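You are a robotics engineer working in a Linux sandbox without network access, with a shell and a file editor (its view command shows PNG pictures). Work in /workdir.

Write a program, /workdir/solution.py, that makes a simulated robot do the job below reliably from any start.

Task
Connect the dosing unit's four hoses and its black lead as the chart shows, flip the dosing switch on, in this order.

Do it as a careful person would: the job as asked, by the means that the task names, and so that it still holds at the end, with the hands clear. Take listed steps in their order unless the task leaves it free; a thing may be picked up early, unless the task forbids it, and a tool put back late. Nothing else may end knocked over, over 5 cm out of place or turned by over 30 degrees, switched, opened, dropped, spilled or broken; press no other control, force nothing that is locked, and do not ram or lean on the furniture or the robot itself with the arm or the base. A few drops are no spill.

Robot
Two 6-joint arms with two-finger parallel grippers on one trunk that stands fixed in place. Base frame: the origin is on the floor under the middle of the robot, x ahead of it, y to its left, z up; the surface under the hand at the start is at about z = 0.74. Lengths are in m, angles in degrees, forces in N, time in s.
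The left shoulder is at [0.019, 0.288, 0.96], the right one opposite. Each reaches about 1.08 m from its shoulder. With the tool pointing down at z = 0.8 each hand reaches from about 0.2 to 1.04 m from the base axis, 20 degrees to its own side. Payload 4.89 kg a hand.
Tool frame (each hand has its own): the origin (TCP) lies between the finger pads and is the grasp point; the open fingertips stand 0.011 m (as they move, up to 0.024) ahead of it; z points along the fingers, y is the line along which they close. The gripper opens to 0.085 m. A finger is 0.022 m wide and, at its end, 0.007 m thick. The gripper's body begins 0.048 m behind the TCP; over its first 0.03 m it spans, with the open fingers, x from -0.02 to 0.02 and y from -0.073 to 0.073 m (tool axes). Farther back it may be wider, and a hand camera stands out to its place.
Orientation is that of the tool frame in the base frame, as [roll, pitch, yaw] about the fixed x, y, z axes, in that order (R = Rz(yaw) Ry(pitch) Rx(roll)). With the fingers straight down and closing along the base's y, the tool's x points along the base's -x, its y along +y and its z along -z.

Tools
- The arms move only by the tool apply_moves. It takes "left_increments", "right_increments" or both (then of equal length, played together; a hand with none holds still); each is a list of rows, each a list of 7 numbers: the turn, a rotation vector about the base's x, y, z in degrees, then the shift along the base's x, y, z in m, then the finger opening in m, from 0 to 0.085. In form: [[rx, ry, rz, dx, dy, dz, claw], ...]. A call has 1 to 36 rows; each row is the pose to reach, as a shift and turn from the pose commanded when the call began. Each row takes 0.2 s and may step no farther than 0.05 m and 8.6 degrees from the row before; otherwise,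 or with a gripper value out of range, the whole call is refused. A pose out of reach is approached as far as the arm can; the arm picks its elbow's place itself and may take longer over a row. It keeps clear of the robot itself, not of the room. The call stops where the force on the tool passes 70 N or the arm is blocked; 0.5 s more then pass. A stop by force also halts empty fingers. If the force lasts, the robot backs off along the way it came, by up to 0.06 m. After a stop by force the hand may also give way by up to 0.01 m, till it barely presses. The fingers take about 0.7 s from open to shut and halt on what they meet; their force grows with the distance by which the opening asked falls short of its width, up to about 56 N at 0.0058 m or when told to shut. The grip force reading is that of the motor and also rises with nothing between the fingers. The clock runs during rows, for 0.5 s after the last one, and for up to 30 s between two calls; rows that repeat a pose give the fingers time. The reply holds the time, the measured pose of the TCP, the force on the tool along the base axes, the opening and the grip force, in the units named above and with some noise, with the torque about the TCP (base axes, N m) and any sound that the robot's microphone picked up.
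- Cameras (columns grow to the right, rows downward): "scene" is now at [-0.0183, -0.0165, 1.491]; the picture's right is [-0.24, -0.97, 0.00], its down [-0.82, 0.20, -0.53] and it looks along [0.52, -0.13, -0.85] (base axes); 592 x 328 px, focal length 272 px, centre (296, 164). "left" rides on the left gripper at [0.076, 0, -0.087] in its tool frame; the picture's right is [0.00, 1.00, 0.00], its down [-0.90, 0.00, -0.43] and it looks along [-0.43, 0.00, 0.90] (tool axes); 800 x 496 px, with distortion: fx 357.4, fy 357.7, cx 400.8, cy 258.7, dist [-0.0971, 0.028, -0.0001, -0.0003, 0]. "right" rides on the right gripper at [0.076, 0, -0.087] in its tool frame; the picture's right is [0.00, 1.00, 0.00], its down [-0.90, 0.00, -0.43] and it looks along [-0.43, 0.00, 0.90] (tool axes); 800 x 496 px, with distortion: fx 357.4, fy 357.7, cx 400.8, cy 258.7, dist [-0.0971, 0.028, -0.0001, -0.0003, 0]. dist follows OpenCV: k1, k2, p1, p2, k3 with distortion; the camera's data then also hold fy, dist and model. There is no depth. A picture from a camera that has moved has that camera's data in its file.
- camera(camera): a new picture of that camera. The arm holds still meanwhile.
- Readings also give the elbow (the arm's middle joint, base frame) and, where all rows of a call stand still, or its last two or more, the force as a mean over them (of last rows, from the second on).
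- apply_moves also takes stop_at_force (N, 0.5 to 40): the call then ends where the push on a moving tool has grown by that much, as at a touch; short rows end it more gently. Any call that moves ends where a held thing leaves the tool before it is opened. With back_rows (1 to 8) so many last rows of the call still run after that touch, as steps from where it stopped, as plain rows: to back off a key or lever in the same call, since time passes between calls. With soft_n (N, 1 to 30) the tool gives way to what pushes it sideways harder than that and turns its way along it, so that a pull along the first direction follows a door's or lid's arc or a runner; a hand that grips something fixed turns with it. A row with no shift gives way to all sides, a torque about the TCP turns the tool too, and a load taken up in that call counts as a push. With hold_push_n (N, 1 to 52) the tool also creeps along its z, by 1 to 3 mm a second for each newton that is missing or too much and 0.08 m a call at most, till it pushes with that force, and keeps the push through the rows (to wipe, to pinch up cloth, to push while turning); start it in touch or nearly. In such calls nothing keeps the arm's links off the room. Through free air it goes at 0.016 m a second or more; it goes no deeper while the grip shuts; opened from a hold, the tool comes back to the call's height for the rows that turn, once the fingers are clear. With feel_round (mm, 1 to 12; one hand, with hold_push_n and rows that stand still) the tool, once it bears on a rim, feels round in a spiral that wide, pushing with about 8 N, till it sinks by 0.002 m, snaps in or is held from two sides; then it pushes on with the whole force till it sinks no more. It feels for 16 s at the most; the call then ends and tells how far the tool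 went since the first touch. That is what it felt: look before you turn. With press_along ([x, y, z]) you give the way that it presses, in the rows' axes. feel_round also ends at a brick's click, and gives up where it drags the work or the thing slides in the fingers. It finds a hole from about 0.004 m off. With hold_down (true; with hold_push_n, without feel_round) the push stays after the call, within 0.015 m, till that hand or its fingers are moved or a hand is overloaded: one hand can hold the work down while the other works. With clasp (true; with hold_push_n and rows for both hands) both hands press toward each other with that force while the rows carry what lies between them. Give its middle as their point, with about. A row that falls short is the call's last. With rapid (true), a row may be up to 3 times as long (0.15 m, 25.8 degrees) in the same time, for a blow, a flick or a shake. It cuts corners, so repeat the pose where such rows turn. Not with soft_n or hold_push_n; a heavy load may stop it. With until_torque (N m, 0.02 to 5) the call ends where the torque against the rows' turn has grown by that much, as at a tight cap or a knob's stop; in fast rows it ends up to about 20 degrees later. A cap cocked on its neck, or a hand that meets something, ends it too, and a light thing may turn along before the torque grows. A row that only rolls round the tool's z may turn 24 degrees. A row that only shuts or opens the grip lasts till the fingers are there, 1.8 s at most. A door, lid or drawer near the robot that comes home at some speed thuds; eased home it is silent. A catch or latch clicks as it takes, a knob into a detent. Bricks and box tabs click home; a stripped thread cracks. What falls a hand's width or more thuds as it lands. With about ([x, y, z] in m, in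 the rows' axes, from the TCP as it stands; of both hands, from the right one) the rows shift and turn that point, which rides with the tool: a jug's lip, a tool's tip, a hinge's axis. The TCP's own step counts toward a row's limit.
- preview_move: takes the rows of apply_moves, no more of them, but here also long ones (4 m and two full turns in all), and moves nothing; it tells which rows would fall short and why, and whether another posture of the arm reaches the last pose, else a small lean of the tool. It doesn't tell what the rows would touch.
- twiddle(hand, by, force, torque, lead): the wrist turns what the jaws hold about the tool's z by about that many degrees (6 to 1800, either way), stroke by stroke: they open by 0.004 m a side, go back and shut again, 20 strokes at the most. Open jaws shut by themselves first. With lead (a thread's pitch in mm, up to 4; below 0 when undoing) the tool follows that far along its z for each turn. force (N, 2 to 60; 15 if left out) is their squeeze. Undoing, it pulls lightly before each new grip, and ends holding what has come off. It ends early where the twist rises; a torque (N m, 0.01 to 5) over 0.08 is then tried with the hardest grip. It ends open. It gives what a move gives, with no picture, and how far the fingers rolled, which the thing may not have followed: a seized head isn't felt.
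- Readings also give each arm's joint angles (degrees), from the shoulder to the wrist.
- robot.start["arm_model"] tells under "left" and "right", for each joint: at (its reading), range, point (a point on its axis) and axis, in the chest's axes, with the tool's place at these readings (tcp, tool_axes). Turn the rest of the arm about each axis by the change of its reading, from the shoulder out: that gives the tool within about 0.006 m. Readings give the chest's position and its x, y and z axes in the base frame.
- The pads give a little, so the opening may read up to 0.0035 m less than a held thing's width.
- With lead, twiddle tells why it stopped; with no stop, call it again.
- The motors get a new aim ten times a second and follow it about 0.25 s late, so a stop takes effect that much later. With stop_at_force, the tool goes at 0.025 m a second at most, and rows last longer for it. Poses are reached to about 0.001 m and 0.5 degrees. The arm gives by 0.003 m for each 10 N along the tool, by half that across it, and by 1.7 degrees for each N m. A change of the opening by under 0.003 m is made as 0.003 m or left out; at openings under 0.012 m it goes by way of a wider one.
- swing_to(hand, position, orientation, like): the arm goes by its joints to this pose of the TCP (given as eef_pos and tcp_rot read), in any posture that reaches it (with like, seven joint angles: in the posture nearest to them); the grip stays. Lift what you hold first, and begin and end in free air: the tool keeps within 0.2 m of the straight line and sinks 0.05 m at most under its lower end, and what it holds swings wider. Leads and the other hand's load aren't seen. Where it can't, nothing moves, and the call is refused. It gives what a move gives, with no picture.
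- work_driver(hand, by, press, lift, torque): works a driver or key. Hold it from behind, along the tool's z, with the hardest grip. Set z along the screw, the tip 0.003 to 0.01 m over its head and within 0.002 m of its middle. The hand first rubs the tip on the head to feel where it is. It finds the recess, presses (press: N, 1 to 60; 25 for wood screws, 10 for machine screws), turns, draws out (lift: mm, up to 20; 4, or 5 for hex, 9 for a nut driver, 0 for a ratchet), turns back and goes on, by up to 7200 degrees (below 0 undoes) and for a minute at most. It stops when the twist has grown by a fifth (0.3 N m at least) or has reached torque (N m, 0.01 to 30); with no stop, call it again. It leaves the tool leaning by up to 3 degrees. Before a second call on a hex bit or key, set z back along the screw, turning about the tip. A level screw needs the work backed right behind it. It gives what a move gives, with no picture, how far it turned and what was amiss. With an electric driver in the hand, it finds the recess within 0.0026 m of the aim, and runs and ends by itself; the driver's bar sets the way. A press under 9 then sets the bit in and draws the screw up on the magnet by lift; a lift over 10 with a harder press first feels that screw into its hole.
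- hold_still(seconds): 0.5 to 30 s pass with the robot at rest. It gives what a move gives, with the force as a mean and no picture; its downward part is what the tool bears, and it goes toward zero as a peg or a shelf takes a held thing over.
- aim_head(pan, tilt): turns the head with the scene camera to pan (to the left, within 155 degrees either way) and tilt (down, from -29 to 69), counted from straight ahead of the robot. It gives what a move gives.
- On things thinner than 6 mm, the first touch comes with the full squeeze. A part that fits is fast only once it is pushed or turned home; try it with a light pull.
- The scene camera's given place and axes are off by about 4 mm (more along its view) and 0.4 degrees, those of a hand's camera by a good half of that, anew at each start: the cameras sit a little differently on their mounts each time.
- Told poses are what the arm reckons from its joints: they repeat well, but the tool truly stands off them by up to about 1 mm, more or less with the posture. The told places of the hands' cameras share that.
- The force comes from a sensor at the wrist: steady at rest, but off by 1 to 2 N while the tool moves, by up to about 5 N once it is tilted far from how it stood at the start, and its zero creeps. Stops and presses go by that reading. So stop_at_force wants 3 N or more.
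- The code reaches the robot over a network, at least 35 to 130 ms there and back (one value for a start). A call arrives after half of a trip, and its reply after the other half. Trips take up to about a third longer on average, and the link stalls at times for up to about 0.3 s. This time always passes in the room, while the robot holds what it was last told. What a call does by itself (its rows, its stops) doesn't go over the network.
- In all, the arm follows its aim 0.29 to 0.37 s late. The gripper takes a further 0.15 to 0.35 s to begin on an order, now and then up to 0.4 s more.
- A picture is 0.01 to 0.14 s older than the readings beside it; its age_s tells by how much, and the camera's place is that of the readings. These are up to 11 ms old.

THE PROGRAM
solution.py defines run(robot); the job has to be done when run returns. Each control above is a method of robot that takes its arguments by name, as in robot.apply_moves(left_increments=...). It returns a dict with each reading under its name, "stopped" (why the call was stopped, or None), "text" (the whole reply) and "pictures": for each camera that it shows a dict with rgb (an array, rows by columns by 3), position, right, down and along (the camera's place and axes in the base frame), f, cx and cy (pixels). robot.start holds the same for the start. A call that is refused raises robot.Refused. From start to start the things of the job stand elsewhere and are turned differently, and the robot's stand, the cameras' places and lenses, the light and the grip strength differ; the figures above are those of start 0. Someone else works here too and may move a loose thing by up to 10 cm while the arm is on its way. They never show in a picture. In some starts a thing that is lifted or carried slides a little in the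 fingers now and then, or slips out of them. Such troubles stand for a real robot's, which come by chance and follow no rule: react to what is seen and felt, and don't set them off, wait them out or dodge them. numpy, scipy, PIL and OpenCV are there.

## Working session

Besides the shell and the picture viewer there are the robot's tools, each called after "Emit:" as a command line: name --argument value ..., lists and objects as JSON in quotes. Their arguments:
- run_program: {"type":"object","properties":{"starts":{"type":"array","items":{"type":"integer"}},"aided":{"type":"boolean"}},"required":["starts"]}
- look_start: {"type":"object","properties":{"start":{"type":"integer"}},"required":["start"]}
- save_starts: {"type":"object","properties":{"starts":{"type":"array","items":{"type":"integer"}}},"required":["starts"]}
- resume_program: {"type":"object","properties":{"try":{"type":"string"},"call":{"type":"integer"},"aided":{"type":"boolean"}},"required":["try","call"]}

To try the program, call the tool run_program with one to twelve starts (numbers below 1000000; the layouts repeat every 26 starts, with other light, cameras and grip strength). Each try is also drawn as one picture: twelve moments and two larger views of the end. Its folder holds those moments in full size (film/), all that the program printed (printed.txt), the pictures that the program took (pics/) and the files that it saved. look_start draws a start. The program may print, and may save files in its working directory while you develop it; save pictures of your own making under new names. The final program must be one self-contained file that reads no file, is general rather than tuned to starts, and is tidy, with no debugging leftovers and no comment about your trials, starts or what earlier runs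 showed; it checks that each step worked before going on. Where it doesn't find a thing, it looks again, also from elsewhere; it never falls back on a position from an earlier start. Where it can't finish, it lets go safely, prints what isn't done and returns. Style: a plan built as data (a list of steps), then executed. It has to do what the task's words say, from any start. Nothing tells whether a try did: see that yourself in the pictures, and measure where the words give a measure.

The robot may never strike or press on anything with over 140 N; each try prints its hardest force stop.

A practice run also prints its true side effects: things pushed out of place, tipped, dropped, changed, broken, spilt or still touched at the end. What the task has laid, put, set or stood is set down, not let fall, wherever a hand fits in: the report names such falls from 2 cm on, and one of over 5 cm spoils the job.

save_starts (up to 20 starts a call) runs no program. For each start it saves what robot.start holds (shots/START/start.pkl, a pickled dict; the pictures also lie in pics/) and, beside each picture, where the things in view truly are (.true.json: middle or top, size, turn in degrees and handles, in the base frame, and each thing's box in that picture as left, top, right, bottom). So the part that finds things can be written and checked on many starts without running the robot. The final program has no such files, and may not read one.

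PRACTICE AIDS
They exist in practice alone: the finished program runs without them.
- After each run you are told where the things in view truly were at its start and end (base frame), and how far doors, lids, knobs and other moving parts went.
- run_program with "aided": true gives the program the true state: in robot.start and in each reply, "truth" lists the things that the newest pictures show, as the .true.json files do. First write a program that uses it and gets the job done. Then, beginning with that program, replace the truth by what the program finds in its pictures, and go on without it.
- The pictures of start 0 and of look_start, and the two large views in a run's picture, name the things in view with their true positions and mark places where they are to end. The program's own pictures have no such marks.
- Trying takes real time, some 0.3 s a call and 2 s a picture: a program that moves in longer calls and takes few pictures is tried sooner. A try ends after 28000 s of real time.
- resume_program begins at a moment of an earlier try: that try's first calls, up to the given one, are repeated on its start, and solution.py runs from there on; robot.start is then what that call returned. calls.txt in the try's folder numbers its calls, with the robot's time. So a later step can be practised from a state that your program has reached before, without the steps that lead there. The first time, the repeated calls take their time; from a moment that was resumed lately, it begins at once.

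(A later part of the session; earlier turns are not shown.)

Emit:
run_program --starts '[38,39,40,43,44,49,52,53,57,59,60,63]'

```text
start 38: the program ran to its end; ended at 840 s after 458 calls; force stops 0; side effects: none; picture: runs/026_start38/film.png
truly, at the start (base frame, m): red hose middle [0.448, -0.045, 0.749]; red coupling middle [0.502, 0.182, 0.748], turned -15.0 degrees; red coupling middle [0.383, -0.27, 0.749], turned 164.0 degrees; blue hose middle [0.446, 0.078, 0.744]; blue coupling middle [0.485, 0.308, 0.748], turned -9.0 degrees; blue coupling middle [0.405, -0.152, 0.748], turned 161.0 degrees; red hose middle [0.387, -0.042, 0.744]; red coupling middle [0.428, 0.188, 0.748], turned -10.0 degrees; red coupling middle [0.346, -0.272, 0.748], turned 169.0 degrees; blue hose middle [0.467, -0.127, 0.745]; blue coupling middle [0.43, 0.104, 0.749], turned 0.0 degrees; blue coupling middle [0.487, -0.359, 0.748], turned -177.0 degrees; black lead middle [0.324, -0.122, 0.744]; black plug middle [0.335, 0.119, 0.748], turned 177.0 degrees; black plug middle [0.312, -0.363, 0.748], turned -3.0 degrees; dosing switch middle [0.616, -0.164, 0.857], turned to 0.0 degrees (shut 0.0, open 90.0)
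truly, at the end (base frame, m): red hose middle [0.429, 0.151, 0.764]; red coupling middle [0.544, 0.246, 0.785], turned 76.0 degrees; red coupling middle [0.543, 0.045, 0.785], turned -93.0 degrees; blue hose middle [0.431, -0.212, 0.762]; blue coupling middle [0.543, -0.108, 0.784], turned -76.0 degrees; blue coupling middle [0.543, -0.31, 0.785], turned 101.0 degrees; red hose middle [0.436, -0.133, 0.761]; red coupling middle [0.543, -0.003, 0.785], turned -86.0 degrees; red coupling middle [0.543, -0.255, 0.785], turned 148.0 degrees; blue hose middle [0.429, 0.044, 0.762]; blue coupling middle [0.544, 0.142, 0.784], turned -85.0 degrees; blue coupling middle [0.543, -0.06, 0.785], turned -121.0 degrees; black lead middle [0.43, -0.266, 0.763]; black plug middle [0.551, -0.164, 0.785], turned -90.0 degrees; black plug middle [0.551, -0.365, 0.785], turned -93.0 degrees; dosing switch middle [0.615, -0.163, 0.857], turned to 90.0 degrees (shut 0.0, open 90.0)
truly, parts that move: dosing switch turns from 0 (shut) to 90 (open) degrees: 0 at the start, 0 to 90 on the way, 90 at the end
The hoses and the lead are connected and the dosing switch is on.

start 39: the program ran to its end; ended at 646 s after 358 calls; force stops 0; side effects: none; picture: runs/026_start39/film.png
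truly, at the start (base frame, m): red hose middle [0.489, -0.062, 0.744]; red coupling middle [0.474, 0.171, 0.748], turned 4.0 degrees; red coupling middle [0.503, -0.295, 0.748], turned -177.0 degrees; blue hose middle [0.523, 0.033, 0.744]; blue coupling middle [0.523, 0.267, 0.748], turned 0.0 degrees; blue coupling middle [0.52, -0.2, 0.748], turned 9.0 degrees; red hose middle [0.368, -0.046, 0.744]; red coupling middle [0.319, 0.182, 0.748], turned 12.0 degrees; red coupling middle [0.417, -0.275, 0.748], turned -168.0 degrees; blue hose middle [0.463, -0.17, 0.744]; blue coupling middle [0.438, 0.062, 0.748], turned 6.0 degrees; blue coupling middle [0.489, -0.402, 0.748], turned -174.0 degrees; black lead middle [0.314, -0.189, 0.744]; black plug middle [0.321, 0.053, 0.748], turned 178.0 degrees; black plug middle [0.306, -0.43, 0.748], turned -2.0 degrees; dosing switch middle [0.616, -0.214, 0.857], turned to 0.0 degrees (shut 0.0, open 90.0)
truly, at the end (base frame, m): red hose middle [0.506, 0.91, 0.744]; red coupling middle [0.503, 0.677, 0.748], turned -180.0 degrees; blue hose middle [0.428, 0.019, 0.756]; blue coupling middle [0.475, 0.224, 0.75], turned -11.0 degrees; blue coupling middle [0.543, -0.11, 0.785], turned -96.0 degrees; red hose middle [0.436, -0.18, 0.762]; red coupling middle [0.543, -0.053, 0.785], turned -84.0 degrees; red coupling middle [0.543, -0.305, 0.785], turned -92.0 degrees; blue hose middle [0.43, -0.254, 0.763]; blue coupling middle [0.543, -0.158, 0.785], turned 78.0 degrees; blue coupling middle [0.544, -0.36, 0.785], turned -91.0 degrees; black plug middle [0.326, 0.671, 0.749], turned -1.0 degrees; dosing switch middle [0.616, -0.214, 0.857], turned to 0.0 degrees (shut 0.0, open 90.0); detergent pack middle [0.614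, 0.196, 0.822], turned -90.0 degrees; trap lid middle [0.685, -0.685, 0.756], turned -180.0 degrees
truly, parts that move: dosing switch turns from 0 (shut) to 90 (open) degrees: 0 at the start, 0 to 0 on the way, 0 at the end
Stopped, since the end in rinse aid pack OUT does not click home. Not done: rinse aid pack to rinse aid IN; detergent pack to detergent IN; probe lead from the unit to the injector; see that all ends sit in their sockets; turn the dosing switch on; take the hands clear

start 40: the program ran to its end; ended at 902 s after 515 calls; force stops 0; side effects: none; picture: runs/026_start40/film.png
truly, at the start (base frame, m): red hose middle [0.525, 0.069, 0.744]; red coupling middle [0.527, 0.303, 0.748], turned 0.0 degrees; red coupling middle [0.522, -0.164, 0.748], turned 179.0 degrees; blue hose middle [0.394, 0.03, 0.744]; blue coupling middle [0.387, 0.264, 0.748], turned 3.0 degrees; blue coupling middle [0.397, -0.203, 0.748], turned 9.0 degrees; red hose middle [0.481, -0.019, 0.744]; red coupling middle [0.456, 0.214, 0.748], turned 7.0 degrees; red coupling middle [0.507, -0.251, 0.748], turned -174.0 degrees; blue hose middle [0.449, -0.114, 0.744]; blue coupling middle [0.453, 0.12, 0.748], turned -1.0 degrees; blue coupling middle [0.446, -0.347, 0.748], turned 179.0 degrees; black lead middle [0.373, -0.06, 0.744]; black plug middle [0.364, 0.182, 0.748], turned -178.0 degrees; black plug middle [0.385, -0.301, 0.748], turned 4.0 degrees; dosing switch middle [0.616, -0.164, 0.857], turned to 0.0 degrees (shut 0.0, open 90.0)
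truly, at the end (base frame, m): red hose middle [0.429, 0.152, 0.764]; red coupling middle [0.544, 0.246, 0.784], turned 74.0 degrees; red coupling middle [0.543, 0.045, 0.785], turned -91.0 degrees; blue hose middle [0.431, 0.041, 0.762]; blue coupling middle [0.544, 0.145, 0.784], turned 69.0 degrees; blue coupling middle [0.543, -0.06, 0.784], turned -101.0 degrees; red hose middle [0.436, -0.13, 0.761]; red coupling middle [0.543, -0.003, 0.785], turned -86.0 degrees; red coupling middle [0.543, -0.255, 0.785], turned -93.0 degrees; blue hose middle [0.429, -0.204, 0.762]; blue coupling middle [0.543, -0.108, 0.785], turned -84.0 degrees; blue coupling middle [0.543, -0.31, 0.785], turned -92.0 degrees; black lead middle [0.429, -0.266, 0.763]; black plug middle [0.55, -0.164, 0.785], turned -89.0 degrees; black plug middle [0.551, -0.365, 0.785], turned -91.0 degrees; dosing switch middle [0.615, -0.163, 0.857], turned to 90.0 degrees (shut 0.0, open 90.0)
truly, parts that move: dosing switch turns from 0 (shut) to 90 (open) degrees: 0 at the start, 0 to 90 on the way, 90 at the end
The hoses and the lead are connected and the dosing switch is on.

start 43: the program ran to its end; ended at 887 s after 472 calls; force stops 0; side effects: none; picture: runs/026_start43/film.png
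truly, at the start (base frame, m): red hose middle [0.585, 0.045, 0.744]; red coupling middle [0.578, 0.278, 0.748], turned 2.0 degrees; red coupling middle [0.591, -0.188, 0.748], turned -179.0 degrees; blue hose middle [0.513, 0.085, 0.744]; blue coupling middle [0.5, 0.318, 0.748], turned 4.0 degrees; blue coupling middle [0.525, -0.148, 0.748], turned 10.0 degrees; red hose middle [0.402, 0.089, 0.746]; red coupling middle [0.412, 0.322, 0.748], turned -2.0 degrees; red coupling middle [0.402, -0.144, 0.748], turned -179.0 degrees; blue hose middle [0.502, -0.041, 0.744]; blue coupling middle [0.488, 0.192, 0.748], turned 4.0 degrees; blue coupling middle [0.516, -0.274, 0.748], turned -177.0 degrees; black lead middle [0.421, -0.048, 0.744]; black plug middle [0.385, 0.191, 0.748], turned -171.0 degrees; black plug middle [0.456, -0.287, 0.748], turned 9.0 degrees; dosing switch middle [0.666, -0.114, 0.857], turned to 0.0 degrees (shut 0.0, open 90.0)
truly, at the end (base frame, m): red hose middle [0.479, 0.202, 0.763]; red coupling middle [0.593, 0.296, 0.784], turned -71.0 degrees; red coupling middle [0.593, 0.095, 0.785], turned -93.0 degrees; blue hose middle [0.481, 0.09, 0.762]; blue coupling middle [0.594, 0.194, 0.784], turned -85.0 degrees; blue coupling middle [0.593, -0.01, 0.785], turned -97.0 degrees; red hose middle [0.486, -0.081, 0.761]; red coupling middle [0.593, 0.047, 0.784], turned -85.0 degrees; red coupling middle [0.593, -0.205, 0.785], turned -95.0 degrees; blue hose middle [0.479, -0.155, 0.762]; blue coupling middle [0.593, -0.058, 0.785], turned -89.0 degrees; blue coupling middle [0.593, -0.26, 0.784], turned -93.0 degrees; black lead middle [0.479, -0.215, 0.764]; black plug middle [0.6, -0.114, 0.785], turned -88.0 degrees; black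 plug middle [0.602, -0.315, 0.785], turned -91.0 degrees; dosing switch middle [0.665, -0.113, 0.857], turned to 89.8 degrees (shut 0.0, open 90.0)
truly, parts that move: dosing switch turns from 0 (shut) to 90 (open) degrees: 0 at the start, 0 to 89.8 on the way, 89.8 at the end
The hoses and the lead are connected and the dosing switch is on.

start 44: the program ran to its end; ended at 843 s after 472 calls; force stops 0; side effects: none; picture: runs/026_start44/film.png
truly, at the start (base frame, m): red hose middle [0.582, 0.078, 0.744]; red coupling middle [0.578, 0.311, 0.748], turned 1.0 degrees; red coupling middle [0.586, -0.156, 0.748], turned -180.0 degrees; blue hose middle [0.432, 0.168, 0.744]; blue coupling middle [0.429, 0.401, 0.748], turned 1.0 degrees; blue coupling middle [0.433, -0.066, 0.748], turned 8.0 degrees; red hose middle [0.413, 0.048, 0.744]; red coupling middle [0.418, 0.282, 0.748], turned -1.0 degrees; red coupling middle [0.41, -0.185, 0.748], turned 178.0 degrees; blue hose middle [0.544, -0.075, 0.745]; blue coupling middle [0.591, 0.154, 0.749], turned -23.0 degrees; blue coupling middle [0.497, -0.304, 0.748], turned 169.0 degrees; black lead middle [0.361, 0.046, 0.744]; black plug middle [0.361, 0.288, 0.748], turned 180.0 degrees; black plug middle [0.361, -0.195, 0.748], turned 0.0 degrees; dosing switch middle [0.666, -0.064, 0.857], turned to 0.0 degrees (shut 0.0, open 90.0)
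truly, at the end (base frame, m): red hose middle [0.479, 0.25, 0.763]; red coupling middle [0.594, 0.345, 0.785], turned -86.0 degrees; red coupling middle [0.593, 0.145, 0.784], turned -101.0 degrees; blue hose middle [0.48, -0.111, 0.762]; blue coupling middle [0.593, -0.008, 0.784], turned -65.0 degrees; blue coupling middle [0.593, -0.21, 0.785], turned -97.0 degrees; red hose middle [0.486, -0.03, 0.762]; red coupling middle [0.593, 0.097, 0.785], turned -82.0 degrees; red coupling middle [0.593, -0.155, 0.785], turned -93.0 degrees; blue hose middle [0.48, 0.145, 0.762]; blue coupling middle [0.594, 0.244, 0.785], turned -87.0 degrees; blue coupling middle [0.593, 0.04, 0.785], turned -92.0 degrees; black lead middle [0.479, -0.164, 0.763]; black plug middle [0.601, -0.064, 0.785], turned -89.0 degrees; black plug middle [0.601, -0.265, 0.785], turned -93.0 degrees; dosing switch middle [0.665, -0.063, 0.857], turned to 90.0 degrees (shut 0.0, open 90.0)
truly, parts that move: dosing switch turns from 0 (shut) to 90 (open) degrees: 0 at the start, 0 to 90 on the way, 90 at the end
The hoses and the lead are connected and the dosing switch is on.

start 49: the program ran to its end; ended at 956 s after 508 calls; force stops 0; side effects: none; picture: runs/026_start49/film.png
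truly, at the start (base frame, m): red hose middle [0.491, 0.029, 0.745]; red coupling middle [0.508, 0.262, 0.748], turned 175.0 degrees; red coupling middle [0.466, -0.203, 0.749], turned -21.0 degrees; blue hose middle [0.412, 0.059, 0.744]; blue coupling middle [0.397, 0.292, 0.748], turned 4.0 degrees; blue coupling middle [0.425, -0.174, 0.748], turned 11.0 degrees; red hose middle [0.356, -0.011, 0.744]; red coupling middle [0.361, 0.222, 0.748], turned -1.0 degrees; red coupling middle [0.352, -0.245, 0.748], turned 178.0 degrees; blue hose middle [0.476, -0.151, 0.744]; blue coupling middle [0.446, 0.081, 0.748], turned 9.0 degrees; blue coupling middle [0.507, -0.382, 0.748], turned -174.0 degrees; black lead middle [0.31, -0.074, 0.744]; black plug middle [0.309, 0.168, 0.748], turned -180.0 degrees; black plug middle [0.311, -0.315, 0.748], turned 0.0 degrees; dosing switch middle [0.616, -0.164, 0.857], turned to 0.0 degrees (shut 0.0, open 90.0)
truly, at the end (base frame, m): red hose middle [0.429, 0.15, 0.764]; red coupling middle [0.544, 0.245, 0.785], turned -87.0 degrees; red coupling middle [0.543, 0.045, 0.785], turned -92.0 degrees; blue hose middle [0.43, -0.211, 0.762]; blue coupling middle [0.542, -0.108, 0.785], turned 81.0 degrees; blue coupling middle [0.543, -0.31, 0.785], turned -149.0 degrees; red hose middle [0.436, -0.131, 0.762]; red coupling middle [0.543, -0.003, 0.785], turned -85.0 degrees; red coupling middle [0.543, -0.255, 0.785], turned -94.0 degrees; blue hose middle [0.43, 0.045, 0.762]; blue coupling middle [0.544, 0.143, 0.784], turned -86.0 degrees; blue coupling middle [0.543, -0.06, 0.785], turned -92.0 degrees; black lead middle [0.429, -0.264, 0.762]; black plug middle [0.551, -0.164, 0.785], turned -88.0 degrees;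 black plug middle [0.551, -0.365, 0.785], turned -91.0 degrees; dosing switch middle [0.615, -0.163, 0.857], turned to 90.0 degrees (shut 0.0, open 90.0)
truly, parts that move: dosing switch turns from 0 (shut) to 90 (open) degrees: 0 at the start, 0 to 90 on the way, 90 at the end
The hoses and the lead are connected and the dosing switch is on.

start 52: the program ran to its end; ended at 853 s after 467 calls; force stops 0; side effects: none; picture: runs/026_start52/film.png
truly, at the start (base frame, m): red hose middle [0.405, -0.058, 0.747]; red coupling middle [0.475, 0.158, 0.749], turned 153.0 degrees; red coupling middle [0.416, -0.286, 0.748], turned 12.0 degrees; blue hose middle [0.418, -0.037, 0.744]; blue coupling middle [0.408, 0.196, 0.748], turned -1.0 degrees; blue coupling middle [0.442, -0.27, 0.748], turned 11.0 degrees; red hose middle [0.313, 0.043, 0.744]; red coupling middle [0.321, 0.276, 0.748], turned -2.0 degrees; red coupling middle [0.306, -0.191, 0.748], turned 178.0 degrees; blue hose middle [0.362, -0.17, 0.744]; blue coupling middle [0.386, 0.063, 0.748], turned -2.0 degrees; blue coupling middle [0.332, -0.402, 0.748], turned 173.0 degrees; black lead middle [0.274, -0.067, 0.744]; black plug middle [0.258, 0.174, 0.748], turned -176.0 degrees; black plug middle [0.289, -0.308, 0.748], turned 4.0 degrees; dosing switch middle [0.566, -0.164, 0.857], turned to 0.0 degrees (shut 0.0, open 90.0)
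truly, at the end (base frame, m): red hose middle [0.378, 0.15, 0.764]; red coupling middle [0.494, 0.245, 0.785], turned -88.0 degrees; red coupling middle [0.493, 0.045, 0.785], turned -93.0 degrees; blue hose middle [0.381, 0.04, 0.762]; blue coupling middle [0.494, 0.145, 0.784], turned -75.0 degrees; blue coupling middle [0.493, -0.06, 0.785], turned 114.0 degrees; red hose middle [0.386, -0.131, 0.761]; red coupling middle [0.493, -0.003, 0.785], turned -61.0 degrees; red coupling middle [0.493, -0.255, 0.785], turned -95.0 degrees; blue hose middle [0.379, -0.205, 0.762]; blue coupling middle [0.493, -0.108, 0.785], turned -88.0 degrees; blue coupling middle [0.493, -0.31, 0.784], turned -93.0 degrees; black lead middle [0.379, -0.264, 0.763]; black plug middle [0.501, -0.164, 0.785], turned -89.0 degrees; black plug middle [0.501, -0.365, 0.785], turned -90.0 degrees; dosing switch middle [0.565, -0.163, 0.857], turned to 89.9 degrees (shut 0.0, open 90.0)
truly, parts that move: dosing switch turns from 0 (shut) to 90 (open) degrees: 0 at the start, 0 to 89.9 on the way, 89.9 at the end
The hoses and the lead are connected and the dosing switch is on.

start 53: the program ran to its end; ended at 852 s after 463 calls; force stops 0; side effects: none; picture: runs/026_start53/film.png
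truly, at the start (base frame, m): red hose middle [0.426, 0.083, 0.746]; red coupling middle [0.397, 0.314, 0.748], turned -173.0 degrees; red coupling middle [0.439, -0.15, 0.749], turned -78.0 degrees; blue hose middle [0.336, 0.066, 0.744]; blue coupling middle [0.318, 0.299, 0.748], turned 6.0 degrees; blue coupling middle [0.352, -0.167, 0.748], turned 12.0 degrees; red hose middle [0.295, -0.066, 0.746]; red coupling middle [0.23, 0.156, 0.749], turned 18.0 degrees; red coupling middle [0.308, -0.297, 0.748], turned 177.0 degrees; blue hose middle [0.432, -0.026, 0.744]; blue coupling middle [0.386, 0.203, 0.748], turned 13.0 degrees; blue coupling middle [0.48, -0.255, 0.748], turned -170.0 degrees; black lead middle [0.277, -0.09, 0.744]; black plug middle [0.29, 0.151, 0.748], turned 176.0 degrees; black plug middle [0.264, -0.331, 0.748], turned -3.0 degrees; dosing switch middle [0.566, -0.114, 0.857], turned to 0.0 degrees (shut 0.0, open 90.0)
truly, at the end (base frame, m): red hose middle [0.379, 0.202, 0.764]; red coupling middle [0.494, 0.295, 0.785], turned -78.0 degrees; red coupling middle [0.493, 0.095, 0.784], turned -93.0 degrees; blue hose middle [0.381, -0.162, 0.762]; blue coupling middle [0.493, -0.058, 0.784], turned -72.0 degrees; blue coupling middle [0.493, -0.26, 0.785], turned 90.0 degrees; red hose middle [0.386, -0.08, 0.761]; red coupling middle [0.493, 0.047, 0.785], turned -66.0 degrees; red coupling middle [0.493, -0.205, 0.784], turned -94.0 degrees; blue hose middle [0.38, 0.096, 0.762]; blue coupling middle [0.494, 0.194, 0.784], turned -76.0 degrees; blue coupling middle [0.493, -0.01, 0.785], turned -102.0 degrees; black lead middle [0.379, -0.217, 0.763]; black plug middle [0.501, -0.114, 0.785], turned -88.0 degrees; black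 plug middle [0.501, -0.315, 0.785], turned -91.0 degrees; dosing switch middle [0.565, -0.113, 0.857], turned to 89.4 degrees (shut 0.0, open 90.0)
truly, parts that move: dosing switch turns from 0 (shut) to 90 (open) degrees: 0 at the start, 0 to 89.4 on the way, 89.4 at the end
The hoses and the lead are connected and the dosing switch is on.

start 57: the program ran to its end; ended at 835 s after 474 calls; force stops 0; side effects: none; picture: runs/026_start57/film.png
truly, at the start (base frame, m): red hose middle [0.519, 0.093, 0.744]; red coupling middle [0.521, 0.327, 0.748], turned 0.0 degrees; red coupling middle [0.517, -0.14, 0.748], turned 179.0 degrees; blue hose middle [0.414, 0.126, 0.744]; blue coupling middle [0.412, 0.359, 0.748], turned 1.0 degrees; blue coupling middle [0.415, -0.108, 0.748], turned 10.0 degrees; red hose middle [0.362, -0.034, 0.744]; red coupling middle [0.362, 0.2, 0.748], turned 1.0 degrees; red coupling middle [0.363, -0.267, 0.748], turned 180.0 degrees; blue hose middle [0.476, 0.0, 0.744]; blue coupling middle [0.443, 0.231, 0.748], turned 8.0 degrees; blue coupling middle [0.51, -0.231, 0.748], turned -172.0 degrees; black lead middle [0.318, -0.03, 0.744]; black plug middle [0.315, 0.212, 0.748], turned -179.0 degrees; black plug middle [0.321, -0.271, 0.748], turned 1.0 degrees; dosing switch middle [0.616, -0.064, 0.857], turned to 0.0 degrees (shut 0.0, open 90.0)
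truly, at the end (base frame, m): red hose middle [0.429, 0.241, 0.769]; red coupling middle [0.544, 0.345, 0.785], turned 92.0 degrees; red coupling middle [0.543, 0.145, 0.785], turned 86.0 degrees; blue hose middle [0.43, -0.112, 0.762]; blue coupling middle [0.543, -0.008, 0.785], turned -86.0 degrees; blue coupling middle [0.543, -0.21, 0.785], turned 105.0 degrees; red hose middle [0.436, -0.033, 0.761]; red coupling middle [0.543, 0.097, 0.784], turned -87.0 degrees; red coupling middle [0.543, -0.155, 0.785], turned 98.0 degrees; blue hose middle [0.43, 0.146, 0.763]; blue coupling middle [0.544, 0.245, 0.785], turned 52.0 degrees; blue coupling middle [0.543, 0.04, 0.785], turned 117.0 degrees; black lead middle [0.429, -0.166, 0.764]; black plug middle [0.551, -0.064, 0.785], turned -93.0 degrees; black plug middle [0.55, -0.265, 0.785], turned 90.0 degrees; dosing switch middle [0.615, -0.063, 0.857], turned to 90.0 degrees (shut 0.0, open 90.0)
truly, parts that move: dosing switch turns from 0 (shut) to 90 (open) degrees: 0 at the start, 0 to 90 on the way, 90 at the end
The hoses and the lead are connected and the dosing switch is on.

start 59: the program ran to its end; ended at 1051 s after 489 calls; force stops 0; side effects: none; picture: runs/026_start59/film.png
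truly, at the start (base frame, m): red hose middle [0.434, 0.031, 0.744]; red coupling middle [0.409, 0.263, 0.748], turned 14.0 degrees; red coupling middle [0.457, -0.202, 0.748], turned -174.0 degrees; blue hose middle [0.329, 0.05, 0.744]; blue coupling middle [0.314, 0.283, 0.748], turned 4.0 degrees; blue coupling middle [0.343, -0.183, 0.748], turned 11.0 degrees; red hose middle [0.283, 0.025, 0.744]; red coupling middle [0.272, 0.258, 0.748], turned 4.0 degrees; red coupling middle [0.287, -0.209, 0.748], turned 177.0 degrees; blue hose middle [0.377, -0.054, 0.744]; blue coupling middle [0.359, 0.179, 0.748], turned 18.0 degrees; blue coupling middle [0.368, -0.287, 0.748], turned 174.0 degrees; black lead middle [0.309, -0.102, 0.744]; black plug middle [0.305, 0.139, 0.748], turned 177.0 degrees; black plug middle [0.321, -0.344, 0.748], turned 2.0 degrees; dosing switch middle [0.566, -0.114, 0.857], turned to 0.0 degrees (shut 0.0, open 90.0)
truly, at the end (base frame, m): red hose middle [0.348, 0.244, 0.744]; red coupling middle [0.427, 0.464, 0.749], turned -20.0 degrees; red coupling middle [0.29, 0.018, 0.748], turned 171.0 degrees; blue hose middle [0.38, -0.162, 0.762]; blue coupling middle [0.493, -0.058, 0.784], turned -85.0 degrees; blue coupling middle [0.493, -0.26, 0.784], turned -124.0 degrees; red hose middle [0.386, -0.082, 0.761]; red coupling middle [0.493, 0.047, 0.784], turned -82.0 degrees; red coupling middle [0.493, -0.205, 0.785], turned 131.0 degrees; blue hose middle [0.38, 0.096, 0.762]; blue coupling middle [0.494, 0.194, 0.785], turned -88.0 degrees; blue coupling middle [0.493, -0.01, 0.784], turned -95.0 degrees; black plug middle [0.381, 0.674, 0.748], turned -1.0 degrees; dosing switch middle [0.566, -0.114, 0.857], turned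 to 0.0 degrees (shut 0.0, open 90.0); detergent pack middle [0.565, 0.296, 0.822], turned -90.0 degrees; trap lid middle [0.635, -0.585, 0.756], turned 180.0 degrees
truly, parts that move: dosing switch turns from 0 (shut) to 90 (open) degrees: 0 at the start, 0 to 0 on the way, 0 at the end
Stopped, since rinse aid pack OUT is not to be seen. Not done: detergent pack to detergent IN; probe lead from the unit to the injector; see that all ends sit in their sockets; turn the dosing switch on; take the hands clear

start 60: the program ran to its end; ended at 1050 s after 546 calls; force stops 0; side effects: none; picture: runs/026_start60/film.png
truly, at the start (base frame, m): red hose middle [0.537, 0.131, 0.745]; red coupling middle [0.516, 0.363, 0.748], turned -177.0 degrees; red coupling middle [0.582, -0.098, 0.749], turned 6.0 degrees; blue hose middle [0.555, 0.009, 0.744]; blue coupling middle [0.564, 0.243, 0.748], turned -1.0 degrees; blue coupling middle [0.544, -0.224, 0.748], turned 2.0 degrees; red hose middle [0.431, 0.046, 0.744]; red coupling middle [0.426, 0.279, 0.748], turned 2.0 degrees; red coupling middle [0.438, -0.188, 0.748], turned -179.0 degrees; blue hose middle [0.471, -0.105, 0.744]; blue coupling middle [0.504, 0.126, 0.748], turned -8.0 degrees; blue coupling middle [0.438, -0.336, 0.748], turned 171.0 degrees; black lead middle [0.379, -0.057, 0.744]; black plug middle [0.386, 0.185, 0.748], turned 178.0 degrees; black plug middle [0.371, -0.298, 0.748], turned -2.0 degrees; dosing switch middle [0.666, -0.114, 0.857], turned to 0.0 degrees (shut 0.0, open 90.0)
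truly, at the end (base frame, m): red hose middle [0.479, 0.2, 0.764]; red coupling middle [0.594, 0.295, 0.784], turned -82.0 degrees; red coupling middle [0.593, 0.095, 0.785], turned -92.0 degrees; blue hose middle [0.48, 0.09, 0.762]; blue coupling middle [0.594, 0.194, 0.785], turned -88.0 degrees; blue coupling middle [0.593, -0.01, 0.784], turned -103.0 degrees; red hose middle [0.486, -0.081, 0.761]; red coupling middle [0.593, 0.047, 0.785], turned -88.0 degrees; red coupling middle [0.593, -0.205, 0.785], turned -94.0 degrees; blue hose middle [0.479, -0.155, 0.762]; blue coupling middle [0.593, -0.058, 0.785], turned -87.0 degrees; blue coupling middle [0.593, -0.26, 0.784], turned -93.0 degrees; black lead middle [0.479, -0.217, 0.764]; black plug middle [0.601, -0.114, 0.785], turned -87.0 degrees; black plug middle [0.601, -0.315, 0.785], turned 64.0 degrees; dosing switch middle [0.665, -0.113, 0.857], turned to 90.0 degrees (shut 0.0, open 90.0)
truly, parts that move: dosing switch turns from 0 (shut) to 90 (open) degrees: 0 at the start, 0 to 90 on the way, 90 at the end
The hoses and the lead are connected and the dosing switch is on.

start 63: the program ran to its end; ended at 978 s after 509 calls; force stops 1, the hardest at 77 N; side effects: none; picture: runs/026_start63/film.png
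truly, at the start (base frame, m): red hose middle [0.445, 0.172, 0.745]; red coupling middle [0.448, 0.406, 0.749], turned -180.0 degrees; red coupling middle [0.426, -0.06, 0.749], turned -55.0 degrees; blue hose middle [0.422, 0.074, 0.746]; blue coupling middle [0.346, 0.296, 0.749], turned -88.0 degrees; blue coupling middle [0.489, -0.149, 0.748], turned 17.0 degrees; red hose middle [0.371, 0.11, 0.744]; red coupling middle [0.423, 0.337, 0.748], turned -15.0 degrees; red coupling middle [0.337, -0.121, 0.748], turned 172.0 degrees; blue hose middle [0.415, -0.055, 0.746]; blue coupling middle [0.477, 0.168, 0.749], turned -78.0 degrees; blue coupling middle [0.391, -0.286, 0.749], turned 178.0 degrees; black lead middle [0.263, 0.006, 0.744]; black plug middle [0.261, 0.247, 0.748], turned -180.0 degrees; black plug middle [0.264, -0.236, 0.748], turned 0.0 degrees; dosing switch middle [0.566, -0.064, 0.857], turned to 0.0 degrees (shut 0.0, open 90.0)
truly, at the end (base frame, m): red hose middle [0.379, 0.25, 0.764]; red coupling middle [0.494, 0.345, 0.784], turned -77.0 degrees; red coupling middle [0.493, 0.145, 0.785], turned -91.0 degrees; blue hose middle [0.381, 0.141, 0.763]; blue coupling middle [0.494, 0.245, 0.784], turned -75.0 degrees; blue coupling middle [0.492, 0.04, 0.785], turned 113.0 degrees; red hose middle [0.386, -0.031, 0.762]; red coupling middle [0.493, 0.097, 0.785], turned -88.0 degrees; red coupling middle [0.493, -0.155, 0.785], turned -95.0 degrees; blue hose middle [0.379, -0.104, 0.762]; blue coupling middle [0.492, -0.008, 0.785], turned 77.0 degrees; blue coupling middle [0.493, -0.21, 0.785], turned -96.0 degrees; black lead middle [0.379, -0.165, 0.763]; black plug middle [0.501, -0.064, 0.785], turned -87.0 degrees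; black plug middle [0.5, -0.265, 0.785], turned -91.0 degrees; dosing switch middle [0.565, -0.063, 0.857], turned to 90.0 degrees (shut 0.0, open 90.0)
truly, parts that move: dosing switch turns from 0 (shut) to 90 (open) degrees: 0 at the start, 0 to 90 on the way, 90 at the end
The hoses and the lead are connected and the dosing switch is on.
```

```bash
cd /workdir && for s in 38 39 40 43 44 49 52 53 57 59 60 63; do echo "== $s"; grep -E '^(TROUBLE|DONE|rake )' runs/026_start$s/log.txt | cut -c1-260; done; echo; tail -95 runs/026_start39/log.txt | cut -c1-230
```

```text
== 38
DONE 458 839.8 1218 86
== 39
== 40
TROUBLE the left hand did not get where it was sent  | right_joint angles: [-35.6, -22.1, 0.0, 124.1, 101.9, 90.2, -35.5] | right_elbow: [-0.0659, -0.3208, 1.3538] | left joints allow a turn about the tool's z of: [250.0, -90.0] | chest position: [0.0, 0.0001,
TROUBLE the left hand did not get where it was sent .2 | right_joint angles: [18.1, 14.4, 0.0, 144.0, 148.8, 111.0, 114.6] | right_elbow: [0.1581, -0.3809, 1.3721] | right joints allow a turn about the tool's z of: [60.0, -290.0] | chest position: [0.0, -0.000
DONE 515 902.0 1344 96
== 43
rake red [0.5914 0.177  0.74  ] 0.7031750964201915
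DONE 472 887.2 1316 98
== 44
rake blue [0.5931 0.0879 0.74  ] 0.5765689567135424
DONE 472 843.0 1216 96
== 49
rake red [0.5094 0.1277 0.74  ] 0.6863630357509298
TROUBLE the left hand did not get where it was sent right_joint angles: [-35.8, -22.3, 0.0, 124.3, 102.2, 89.9, -35.6] | right_elbow: [-0.0659, -0.32, 1.3532] | left joints allow a turn about the tool's z of: [250.0, -90.0] | chest position: [-0.0001, 0.0002, 
DONE 508 956.3 1377 97
== 52
DONE 467 853.2 1281 90
== 53
DONE 463 852.0 1324 88
== 57
rake red [0.5421 0.2894 0.74  ] 0.84
DONE 474 835.2 1219 89
== 59
TROUBLE rinse aid pack OUT is not to be seen 8] | right_elbow: [-0.066, -0.3202, 1.3538] | left joints allow a turn about the tool's z of: [190.0, -150.0] | right joints allow a turn about the tool's z of: [210.0, -140.0] | chest position: [-0.0, -0.0, 0.9599]
TROUBLE rinse aid pack OUT is not to be seen 7] | right_elbow: [-0.066, -0.3209, 1.3538] | left joints allow a turn about the tool's z of: [190.0, -150.0] | right joints allow a turn about the tool's z of: [210.0, -140.0] | chest position: [-0.0, -0.0, 0.9599]
TROUBLE rinse aid pack OUT is not to be seen ] | right_elbow: [-0.0659, -0.3199, 1.3529] | left joints allow a turn about the tool's z of: [190.0, -150.0] | right joints allow a turn about the tool's z of: [210.0, -140.0] | chest position: [-0.0, -0.0, 0.9599]
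TROUBLE rinse aid pack OUT is not to be seen 9] | right_elbow: [-0.0662, -0.3202, 1.354] | left joints allow a turn about the tool's z of: [190.0, -150.0] | right joints allow a turn about the tool's z of: [210.0, -140.0] | chest position: [-0.0, -0.0, 0.9599]
TROUBLE rinse aid pack OUT is not to be seen 35.8] | right_elbow: [-0.066, -0.32, 1.353] | left joints allow a turn about the tool's z of: [190.0, -150.0] | right joints allow a turn about the tool's z of: [210.0, -140.0] | chest position: [-0.0, -0.0, 0.9599]
TROUBLE rinse aid pack OUT is not to be seen .9] | right_elbow: [-0.0669, -0.32, 1.3529] | left joints allow a turn about the tool's z of: [190.0, -150.0] | right joints allow a turn about the tool's z of: [210.0, -140.0] | chest position: [-0.0, -0.0, 0.9599]
TROUBLE rinse aid pack OUT is not to be seen 8] | right_elbow: [-0.066, -0.3199, 1.3529] | left joints allow a turn about the tool's z of: [190.0, -150.0] | right joints allow a turn about the tool's z of: [210.0, -140.0] | chest position: [-0.0, -0.0, 0.9599]
TROUBLE rinse aid pack OUT is not to be seen 9] | right_elbow: [-0.0658, -0.3199, 1.353] | left joints allow a turn about the tool's z of: [190.0, -150.0] | right joints allow a turn about the tool's z of: [210.0, -140.0] | chest position: [-0.0, -0.0, 0.9599]
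== 60
rake blue [0.5898 0.2121 0.74  ] 0.84
TROUBLE the left hand did not get where it was sent .1 | right_joint angles: [-35.7, -22.1, 0.0, 124.1, 101.7, 90.0, -35.8] | right_elbow: [-0.0661, -0.321, 1.354] | left joints allow a turn about the tool's z of: [240.0, -100.0] | chest position: [-0.0001, 0.
TROUBLE the left hand did not get where it was sent 1 | right_joint angles: [-35.8, -22.4, 0.0, 124.4, 102.1, 90.1, -35.6] | right_elbow: [-0.068, -0.3199, 1.3531] | left joints allow a turn about the tool's z of: [240.0, -100.0] | chest position: [-0.0001, 0.
TROUBLE the left hand did not get where it was sent ight_joint angles: [-35.8, -22.1, 0.0, 124.0, 101.7, 90.0, -35.7] | right_elbow: [-0.066, -0.3209, 1.3541] | left joints allow a turn about the tool's z of: [240.0, -100.0] | chest position: [-0.0, -0.0001, 0
DONE 546 1050.2 1535 108
== 63
TROUBLE something is in the way of the left fingers .0] | chest position: [0.0001, -0.0, 0.96] | chest axes: [[1.0, 0.0, 0.0001], [0.0, 1.0, 0.0], [-0.0001, 0.0, 1.0]] | head pan, tilt: [7.1, 57.7] | stopped in row 6 (left hand): the force on the tool changed 
TROUBLE something is in the way of the left fingers .0, -50.0] | chest position: [0.0001, -0.0, 0.96] | chest axes: [[1.0, 0.0, 0.0], [0.0, 1.0, 0.0], [0.0, 0.0, 1.0]] | head pan, tilt: [7.1, 57.7] | stopped in row 6 (left hand): the force on the tool changed 
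TROUBLE the left hand did not get where it was sent 0.0, 124.3, 102.0, 90.0, -35.7] | right_elbow: [-0.0661, -0.3199, 1.353] | left joints allow a turn about the tool's z of: [240.0, -100.0] | chest position: [0.0001, -0.0, 0.96] | chest axes: [[1.0, 0.0, 0.0]
DONE 509 977.5 1436 123

#276 t557.0 rt782 r [0.5194, -0.1102, 0.8022] [-179.8, 23.7, -179.8] F[-1.8, 1.8, -4.2] w0.0168
#277 t558.1 rt785 l [0.5065, 0.0946, 0.8037] [-180.0, 23.2, -180.0] F[-0.8, 1.8, -0.1] w0.0168
#278 t559.2 rt787 l [0.5064, 0.0946, 0.8037] [-180.0, 23.2, -180.0] F[-1.0, 1.6, 0.0] w0.0168
#279 t560.2 rt789 l [0.509, 0.0941, 0.8035] [179.9, 22.6, 179.9] F[-1.3, 1.1, 0.6] w0.0168
#280 t561.1 rt791 l [0.5121, 0.0943, 0.8035] [180.0, 23.1, 180.0] F[-2.2, 0.8, 0.8] w0.0168
#281 t562.0 rt793 l [0.5122, 0.0944, 0.8036] [180.0, 22.9, 179.9] F[-10.4, 1.0, 2.2] w0.0168
#282 t562.9 rt795 l [0.5136, 0.094, 0.803] [179.9, 22.6, -180.0] F[-14.6, 3.0, 1.3] w0.0168
#283 t563.9 rt797 l [0.5137, 0.0935, 0.8028] [176.8, 22.5, 178.7] F[-21.5, 3.4, 0.7] w0.0168
#284 t564.8 rt799 l [0.5138, 0.0925, 0.8026] [172.7, 22.7, 177.3] F[-19.5, 2.4, 0.1] w0.0168
#285 t565.7 rt801 l [0.5139, 0.0929, 0.8025] [174.7, 22.8, 177.8] F[-21.4, 2.0, -0.9] w0.0168
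#286 t566.8 rt803 l [0.5138, 0.0937, 0.8017] [178.7, 23.2, 179.2] F[-17.4, -0.5, -1.6] w0.0168
push left blue -5.6:-0 -3.2:0 0.1:1 0.1:9 1.4:14 1.5:21(-4) 1.7:19(-8) 1.8:20(-4) 1.8:16 [] z -1.7
#287 t567.7 rt805 l [0.5138, 0.094, 0.8026] [179.8, 23.2, -179.8] F[-5.8, -0.1, -0.9] w0.0168
#288 t568.6 rt807 l [0.5138, 0.0944, 0.8029] [179.9, 23.5, -179.9] F[-3.4, 0.2, -0.2] w0.0168
#289 t569.7 rt809 l [0.5084, 0.0937, 0.8034] [179.9, 23.7, -179.8] F[0.2, 1.2, 0.4] w0.0168
#290 t570.8 rt812 l [0.5061, 0.0949, 0.8068] [-179.9, 22.8, 179.9] F[-0.9, 1.2, 0.3] w0.0168
#291 t572.0 rt813 l [0.5061, 0.0949, 0.8068] [-179.9, 22.8, 179.9] F[-1.0, 0.8, 0.2] w0.0168
#292 t572.9 rt815 l [0.5092, 0.0951, 0.8069] [-179.9, 22.8, 179.9] F[-0.9, 1.0, 0.6] w0.0168
#293 t573.8 rt817 l [0.5126, 0.0951, 0.807] [-179.7, 23.3, 180.0] F[-0.8, 1.3, 0.5] w0.0168
#294 t574.8 rt818 l [0.514, 0.0943, 0.8063] [179.5, 22.7, -179.8] F[-4.3, 2.5, -0.1] w0.0168
#295 t575.7 rt820 l [0.5143, 0.0951, 0.8065] [-179.8, 22.6, 179.8] F[-12.1, 0.6, 0.7] w0.0168
#296 t576.6 rt822 l [0.5151, 0.0941, 0.8049] [176.7, 22.6, 178.8] F[-17.7, 2.1, 0.1] w0.0164
#297 t577.5 rt824 l [0.5151, 0.0935, 0.8045] [172.6, 22.7, 177.2] F[-20.4, 5.4, -0.2] w0.0164
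#298 t578.5 rt827 l [0.5151, 0.0939, 0.8045] [175.0, 22.9, 177.8] F[-20.6, 1.8, 0.7] w0.0164
#299 t579.5 rt829 l [0.5152, 0.0942, 0.8047] [178.4, 22.7, 179.3] F[-21.1, -1.9, -2.6] w0.0164
push left blue -6.0:-0 -2.9:-0 0.7:-0 1.9:3 2.1:11 3.0:17(-4) 3.0:19(-8) 3.1:20(-4) 3.1:20 [] z 1.2
#300 t580.4 rt831 l [0.515, 0.0952, 0.8052] [179.9, 23.6, -179.8] F[-5.7, 0.5, -1.2] w0.0164
#301 t581.3 rt834 l [0.5151, 0.0951, 0.8067] [179.9, 23.5, -179.9] F[-2.9, 1.7, -0.8] w0.0164
#302 t582.5 rt836 l [0.5099, 0.0953, 0.8069] [-180.0, 23.7, -179.8] F[-0.4, 0.7, 0.5] w0.0164
#303 t583.6 rt839 l [0.5059, 0.0943, 0.8] [179.8, 23.2, 179.6] F[-0.4, 1.9, 0.9] w0.0164
#304 t584.7 rt841 l [0.506, 0.0943, 0.8] [179.8, 23.2, 179.6] F[0.0, 2.1, 1.1] w0.0164
#305 t585.6 rt843 l [0.5092, 0.0947, 0.8001] [-179.7, 23.0, -179.7] F[-0.8, 1.2, 0.6] w0.0164
#306 t586.5 rt845 l [0.5123, 0.0948, 0.8] [-179.7, 23.0, -179.7] F[-0.7, 1.8, 0.7] w0.0164
#307 t587.5 rt848 l [0.5147, 0.094, 0.7997] [179.7, 22.6, 179.6] F[-0.3, 1.2, -0.1] w0.0164
#308 t588.4 rt850 l [0.5151, 0.0939, 0.7994] [179.8, 22.9, -180.0] F[-10.0, 1.0, 1.2] w0.0164
#309 t589.3 rt851 l [0.5151, 0.094, 0.7993] [179.9, 23.0, 179.9] F[-16.6, 1.5, 2.3] w0.0164
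#310 t590.2 rt853 l [0.5153, 0.0936, 0.7994] [177.0, 22.4, 178.9] F[-20.7, 6.1, 1.5] w0.0164
#311 t591.2 rt855 l [0.5155, 0.0925, 0.7984] [172.6, 22.7, 177.4] F[-21.3, 6.1, 2.2] w0.0164
#312 t592.1 rt858 l [0.5154, 0.0932, 0.7984] [174.8, 23.0, 177.6] F[-19.0, 1.9, 1.1] w0.0164
#313 t593.0 rt860 l [0.5154, 0.0934, 0.7984] [178.5, 23.1, 179.3] F[-19.2, -0.7, -0.1] w0.0164
push left blue -6.0:-0 -2.8:1 0.3:0 2.5:0 3.0:10 3.1:16 3.1:20(-4) 3.4:21(-8) 3.4:19(-4) 3.4:19 [] z -5.0
#314 t594.0 rt862 l [0.5157, 0.094, 0.7989] [179.8, 23.5, -179.9] F[-3.6, 2.0, 1.0] w0.0164
#315 t594.9 rt864 l [0.5156, 0.0943, 0.8] [-179.7, 23.3, -179.7] F[-0.9, 0.9, 0.3] w0.0164
#316 t596.0 rt867 l [0.5097, 0.0947, 0.7997] [-179.7, 23.3, -179.7] F[-0.1, 1.2, 0.3] w0.0164
#317 t597.3 rt870 l [0.5064, 0.0945, 0.8106] [179.6, 22.9, 179.5] F[-0.5, 1.2, 0.2] w0.0164
#318 t598.5 rt872 l [0.5064, 0.0945, 0.8105] [179.6, 22.9, 179.5] F[-0.4, 1.1, 0.1] w0.0164
#319 t599.4 rt873 l [0.5095, 0.0946, 0.8104] [-179.8, 22.7, -179.8] F[-0.7, 1.4, -0.1] w0.0164
#320 t600.3 rt875 l [0.5118, 0.094, 0.8104] [-179.7, 23.2, -179.7] F[-0.8, 1.5, 0.0] w0.0164
#321 t601.6 rt878 l [0.5152, 0.0941, 0.8104] [179.6, 22.9, 179.6] F[-0.6, 1.1, 0.0] w0.0164
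#322 t602.8 rt880 l [0.5155, 0.0943, 0.8103] [-179.8, 23.0, -180.0] F[-6.4, 0.7, 1.0] w0.0164
#323 t603.7 rt882 l [0.5157, 0.0941, 0.8102] [-179.9, 22.7, 180.0] F[-15.1, 3.1, 1.8] w0.0164
#324 t604.6 rt884 l [0.5169, 0.0939, 0.8084] [176.6, 22.8, 178.6] F[-16.5, 2.4, -1.2] w0.0164
#325 t605.5 rt888 l [0.5186, 0.0927, 0.8078] [172.4, 22.7, 177.1] F[-17.1, 4.4, -2.5] w0.0164
#326 t606.5 rt890 l [0.519, 0.0927, 0.8079] [174.9, 22.6, 178.1] F[-20.9, 1.6, -2.8] w0.0164
#327 t607.4 rt892 l [0.519, 0.0934, 0.8079] [178.9, 23.1, 179.2] F[-18.9, -1.3, -2.7] w0.0164
push left blue -5.7:-0 -2.6:0 -0.2:0 3.1:0 3.5:6 3.6:15 4.8:16(-4) 6.5:17(-8) 6.9:21(-4) 7.0:19 [] z 4.5
#328 t608.3 rt894 l [0.5209, 0.0935, 0.8062] [179.7, 22.9, 179.5] F[-22.2, -1.5, -4.8] w0.0164
#329 t609.2 rt896 l [0.5231, 0.0945, 0.8061] [-174.5, 22.4, -177.7] F[-22.9, -2.3, -6.6] w0.0164
#330 t610.2 rt898 l [0.5269, 0.0962, 0.8065] [-167.1, 22.8, -174.9] F[-20.2, -4.7, -4.7] w0.0164
#331 t611.1 rt900 l [0.5294, 0.0966, 0.8066] [-160.0, 21.5, -172.3] F[-22.2, -6.1, -2.8] w0.0164
#332 t612.0 rt903 l [0.5326, 0.098, 0.8063] [-152.2, 20.7, -169.0] F[-23.1, -7.0, -2.0] w0.0164
#333 t613.0 rt905 l [0.534, 0.0985, 0.806] [-155.9, 21.0, -170.9] F[-26.4, -2.1, -0.8] w0.0164
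#334 t613.9 rt907 l [0.5345, 0.0975, 0.8061] [-163.1, 21.7, -173.5] F[-34.6, 4.1, -0.2] w0.0164
#335 t614.8 rt910 l [0.5352, 0.0965, 0.806] [-170.2, 22.5, -175.8] F[-33.8, 7.7, -1.1] w0.0164
#336 t615.7 rt912 l [0.5354, 0.0955, 0.8063] [-177.2, 23.0, -179.2] F[-35.0, 7.6, -2.6] w0.0164
push left blue 7.0:19 8.8:22 10.9:23(7) 15.0:20(14) 17.3:22(21) 20.7:23(28) 21.9:26(21) 22.3:34(14) 23.1:33(7) 23.4:35 [] z 2.9
#337 t616.6 rt914 l [0.5353, 0.0942, 0.8099] [-179.1, 24.2, -179.6] F[-5.2, 2.2, -0.8] w0.0164
#338 t617.7 rt915 l [0.5354, 0.0936, 0.8115] [-179.9, 23.5, -179.9] F[-1.5, 1.1, 0.9] w0.0164
#339 t619.0 rt918 l [0.5363, 0.0933, 0.8109] [-179.9, 23.5, -179.9] F[-1.0, 1.6, 0.4] w0.03
#340 t620.9 rt921 l [0.4957, 0.0936, 0.8088] [-180.0, 23.0, -179.9] F[-0.4, 1.3, 0.8] w0.03
#341 t622.3 rt923 l [0.4957, 0.0936, 0.8089] [-180.0, 23.0, -179.9] F[-0.3, 1.4, 0.9] w0.0
regrip 0.0
push left blue -16.3:0 [] z 5.5
#342 t624.0 rt924 l [0.4956, 0.0936, 0.8089] [-180.0, 23.0, -179.9] F[-0.4, 1.3, 0.8] w0.03
#343 t625.1 rt926 l [0.4956, 0.0936, 0.8089] [-180.0, 23.0, -179.9] F[-0.6, 1.4, 0.7] w0.03
#344 t626.6 rt928 l [0.4955, 0.0938, 0.8079] [-180.0, 23.0, 179.6] F[0.1, 1.5, 1.1] w0.0
regrip 0.0
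push left blue -16.5:-0 [] z 4.5
#345 t628.1 rt930 l [0.4955, 0.0938, 0.808] [-180.0, 23.0, 179.6] F[0.0, 1.8, 1.2] w0.03
#346 t629.3 rt931 l [0.4963, 0.0934, 0.8077] [180.0, 23.0, -179.9] F[-0.5, 1.5, 1.2] w0.03
#347 t630.8 rt933 l [0.4961, 0.0935, 0.8089] [180.0, 23.0, -179.9] F[-0.6, 1.2, 0.8] w0.0
regrip 0.0
push left blue -15.9:0 [] z 5.5
#348 t632.3 rt934 l [0.496, 0.0935, 0.809] [180.0, 23.0, -179.9] F[-0.7, 1.3, 0.8] w0.03
#349 t633.2 rt936 r [0.5196, -0.1104, 0.8042] [-179.9, 23.1, -179.8] F[-13.8, 0.0, 0.4] w0.0168
#350 t634.2 rt937 r [0.5198, -0.1103, 0.8045] [-179.8, 22.6, -179.8] F[-23.7, -1.6, 1.2] w0.0168
#351 t635.1 rt939 r [0.5218, -0.1118, 0.804] [174.3, 22.2, 177.7] F[-23.7, 0.4, -1.0] w0.0168
#352 t636.0 rt941 r [0.5242, -0.1139, 0.8033] [167.1, 22.5, 174.7] F[-26.7, -0.1, 1.5] w0.0168 heard: snap
push right blue 7.6:5 7.6:15 7.6:24 9.5:24(7) 12.2:28(14) ['heard: snap'] z 0.3
#353 t637.0 rt943 r [0.5241, -0.1145, 0.8032] [165.4, 23.1, 174.4] F[-4.6, 3.2, -4.6] w0.0168
#354 t638.1 rt944 r [0.5241, -0.1144, 0.8033] [164.9, 23.0, 173.7] F[2.8, 1.4, -1.8] w0.0168
#355 t639.4 rt946 r [0.5231, -0.115, 0.8031] [164.8, 22.9, 173.7] F[0.0, 0.5, -0.9] w0.03
#356 t640.3 rt947 l [0.4964, 0.0936, 0.8091] [180.0, 23.0, -179.9] F[-0.7, 0.8, 0.6] w0.03 r [0.5231, -0.115, 0.8031] [164.8, 22.9, 173.8] F[0.0, 0.7, -0.9] w0.03
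#357 t642.0 rt948 l [0.4731, 0.0941, 0.8638] [180.0, 23.0, 180.0] F[-0.2, 1.0, 0.2] w0.03 r [0.4992, -0.128, 0.8567] [164.8, 22.9, 173.7] F[0.5, 0.3, -1.2] w0.03
#358 t646.0 rt950 l [0.4002, 0.4991, 1.03] [180.0, 0.1, -180.0] F[-0.4, 0.3, 0.3] w0.03 r [0.4, -0.4998, 1.0301] [179.8, -0.1, -180.0] F[0.6, 0.4, 0.0] w0.03
```

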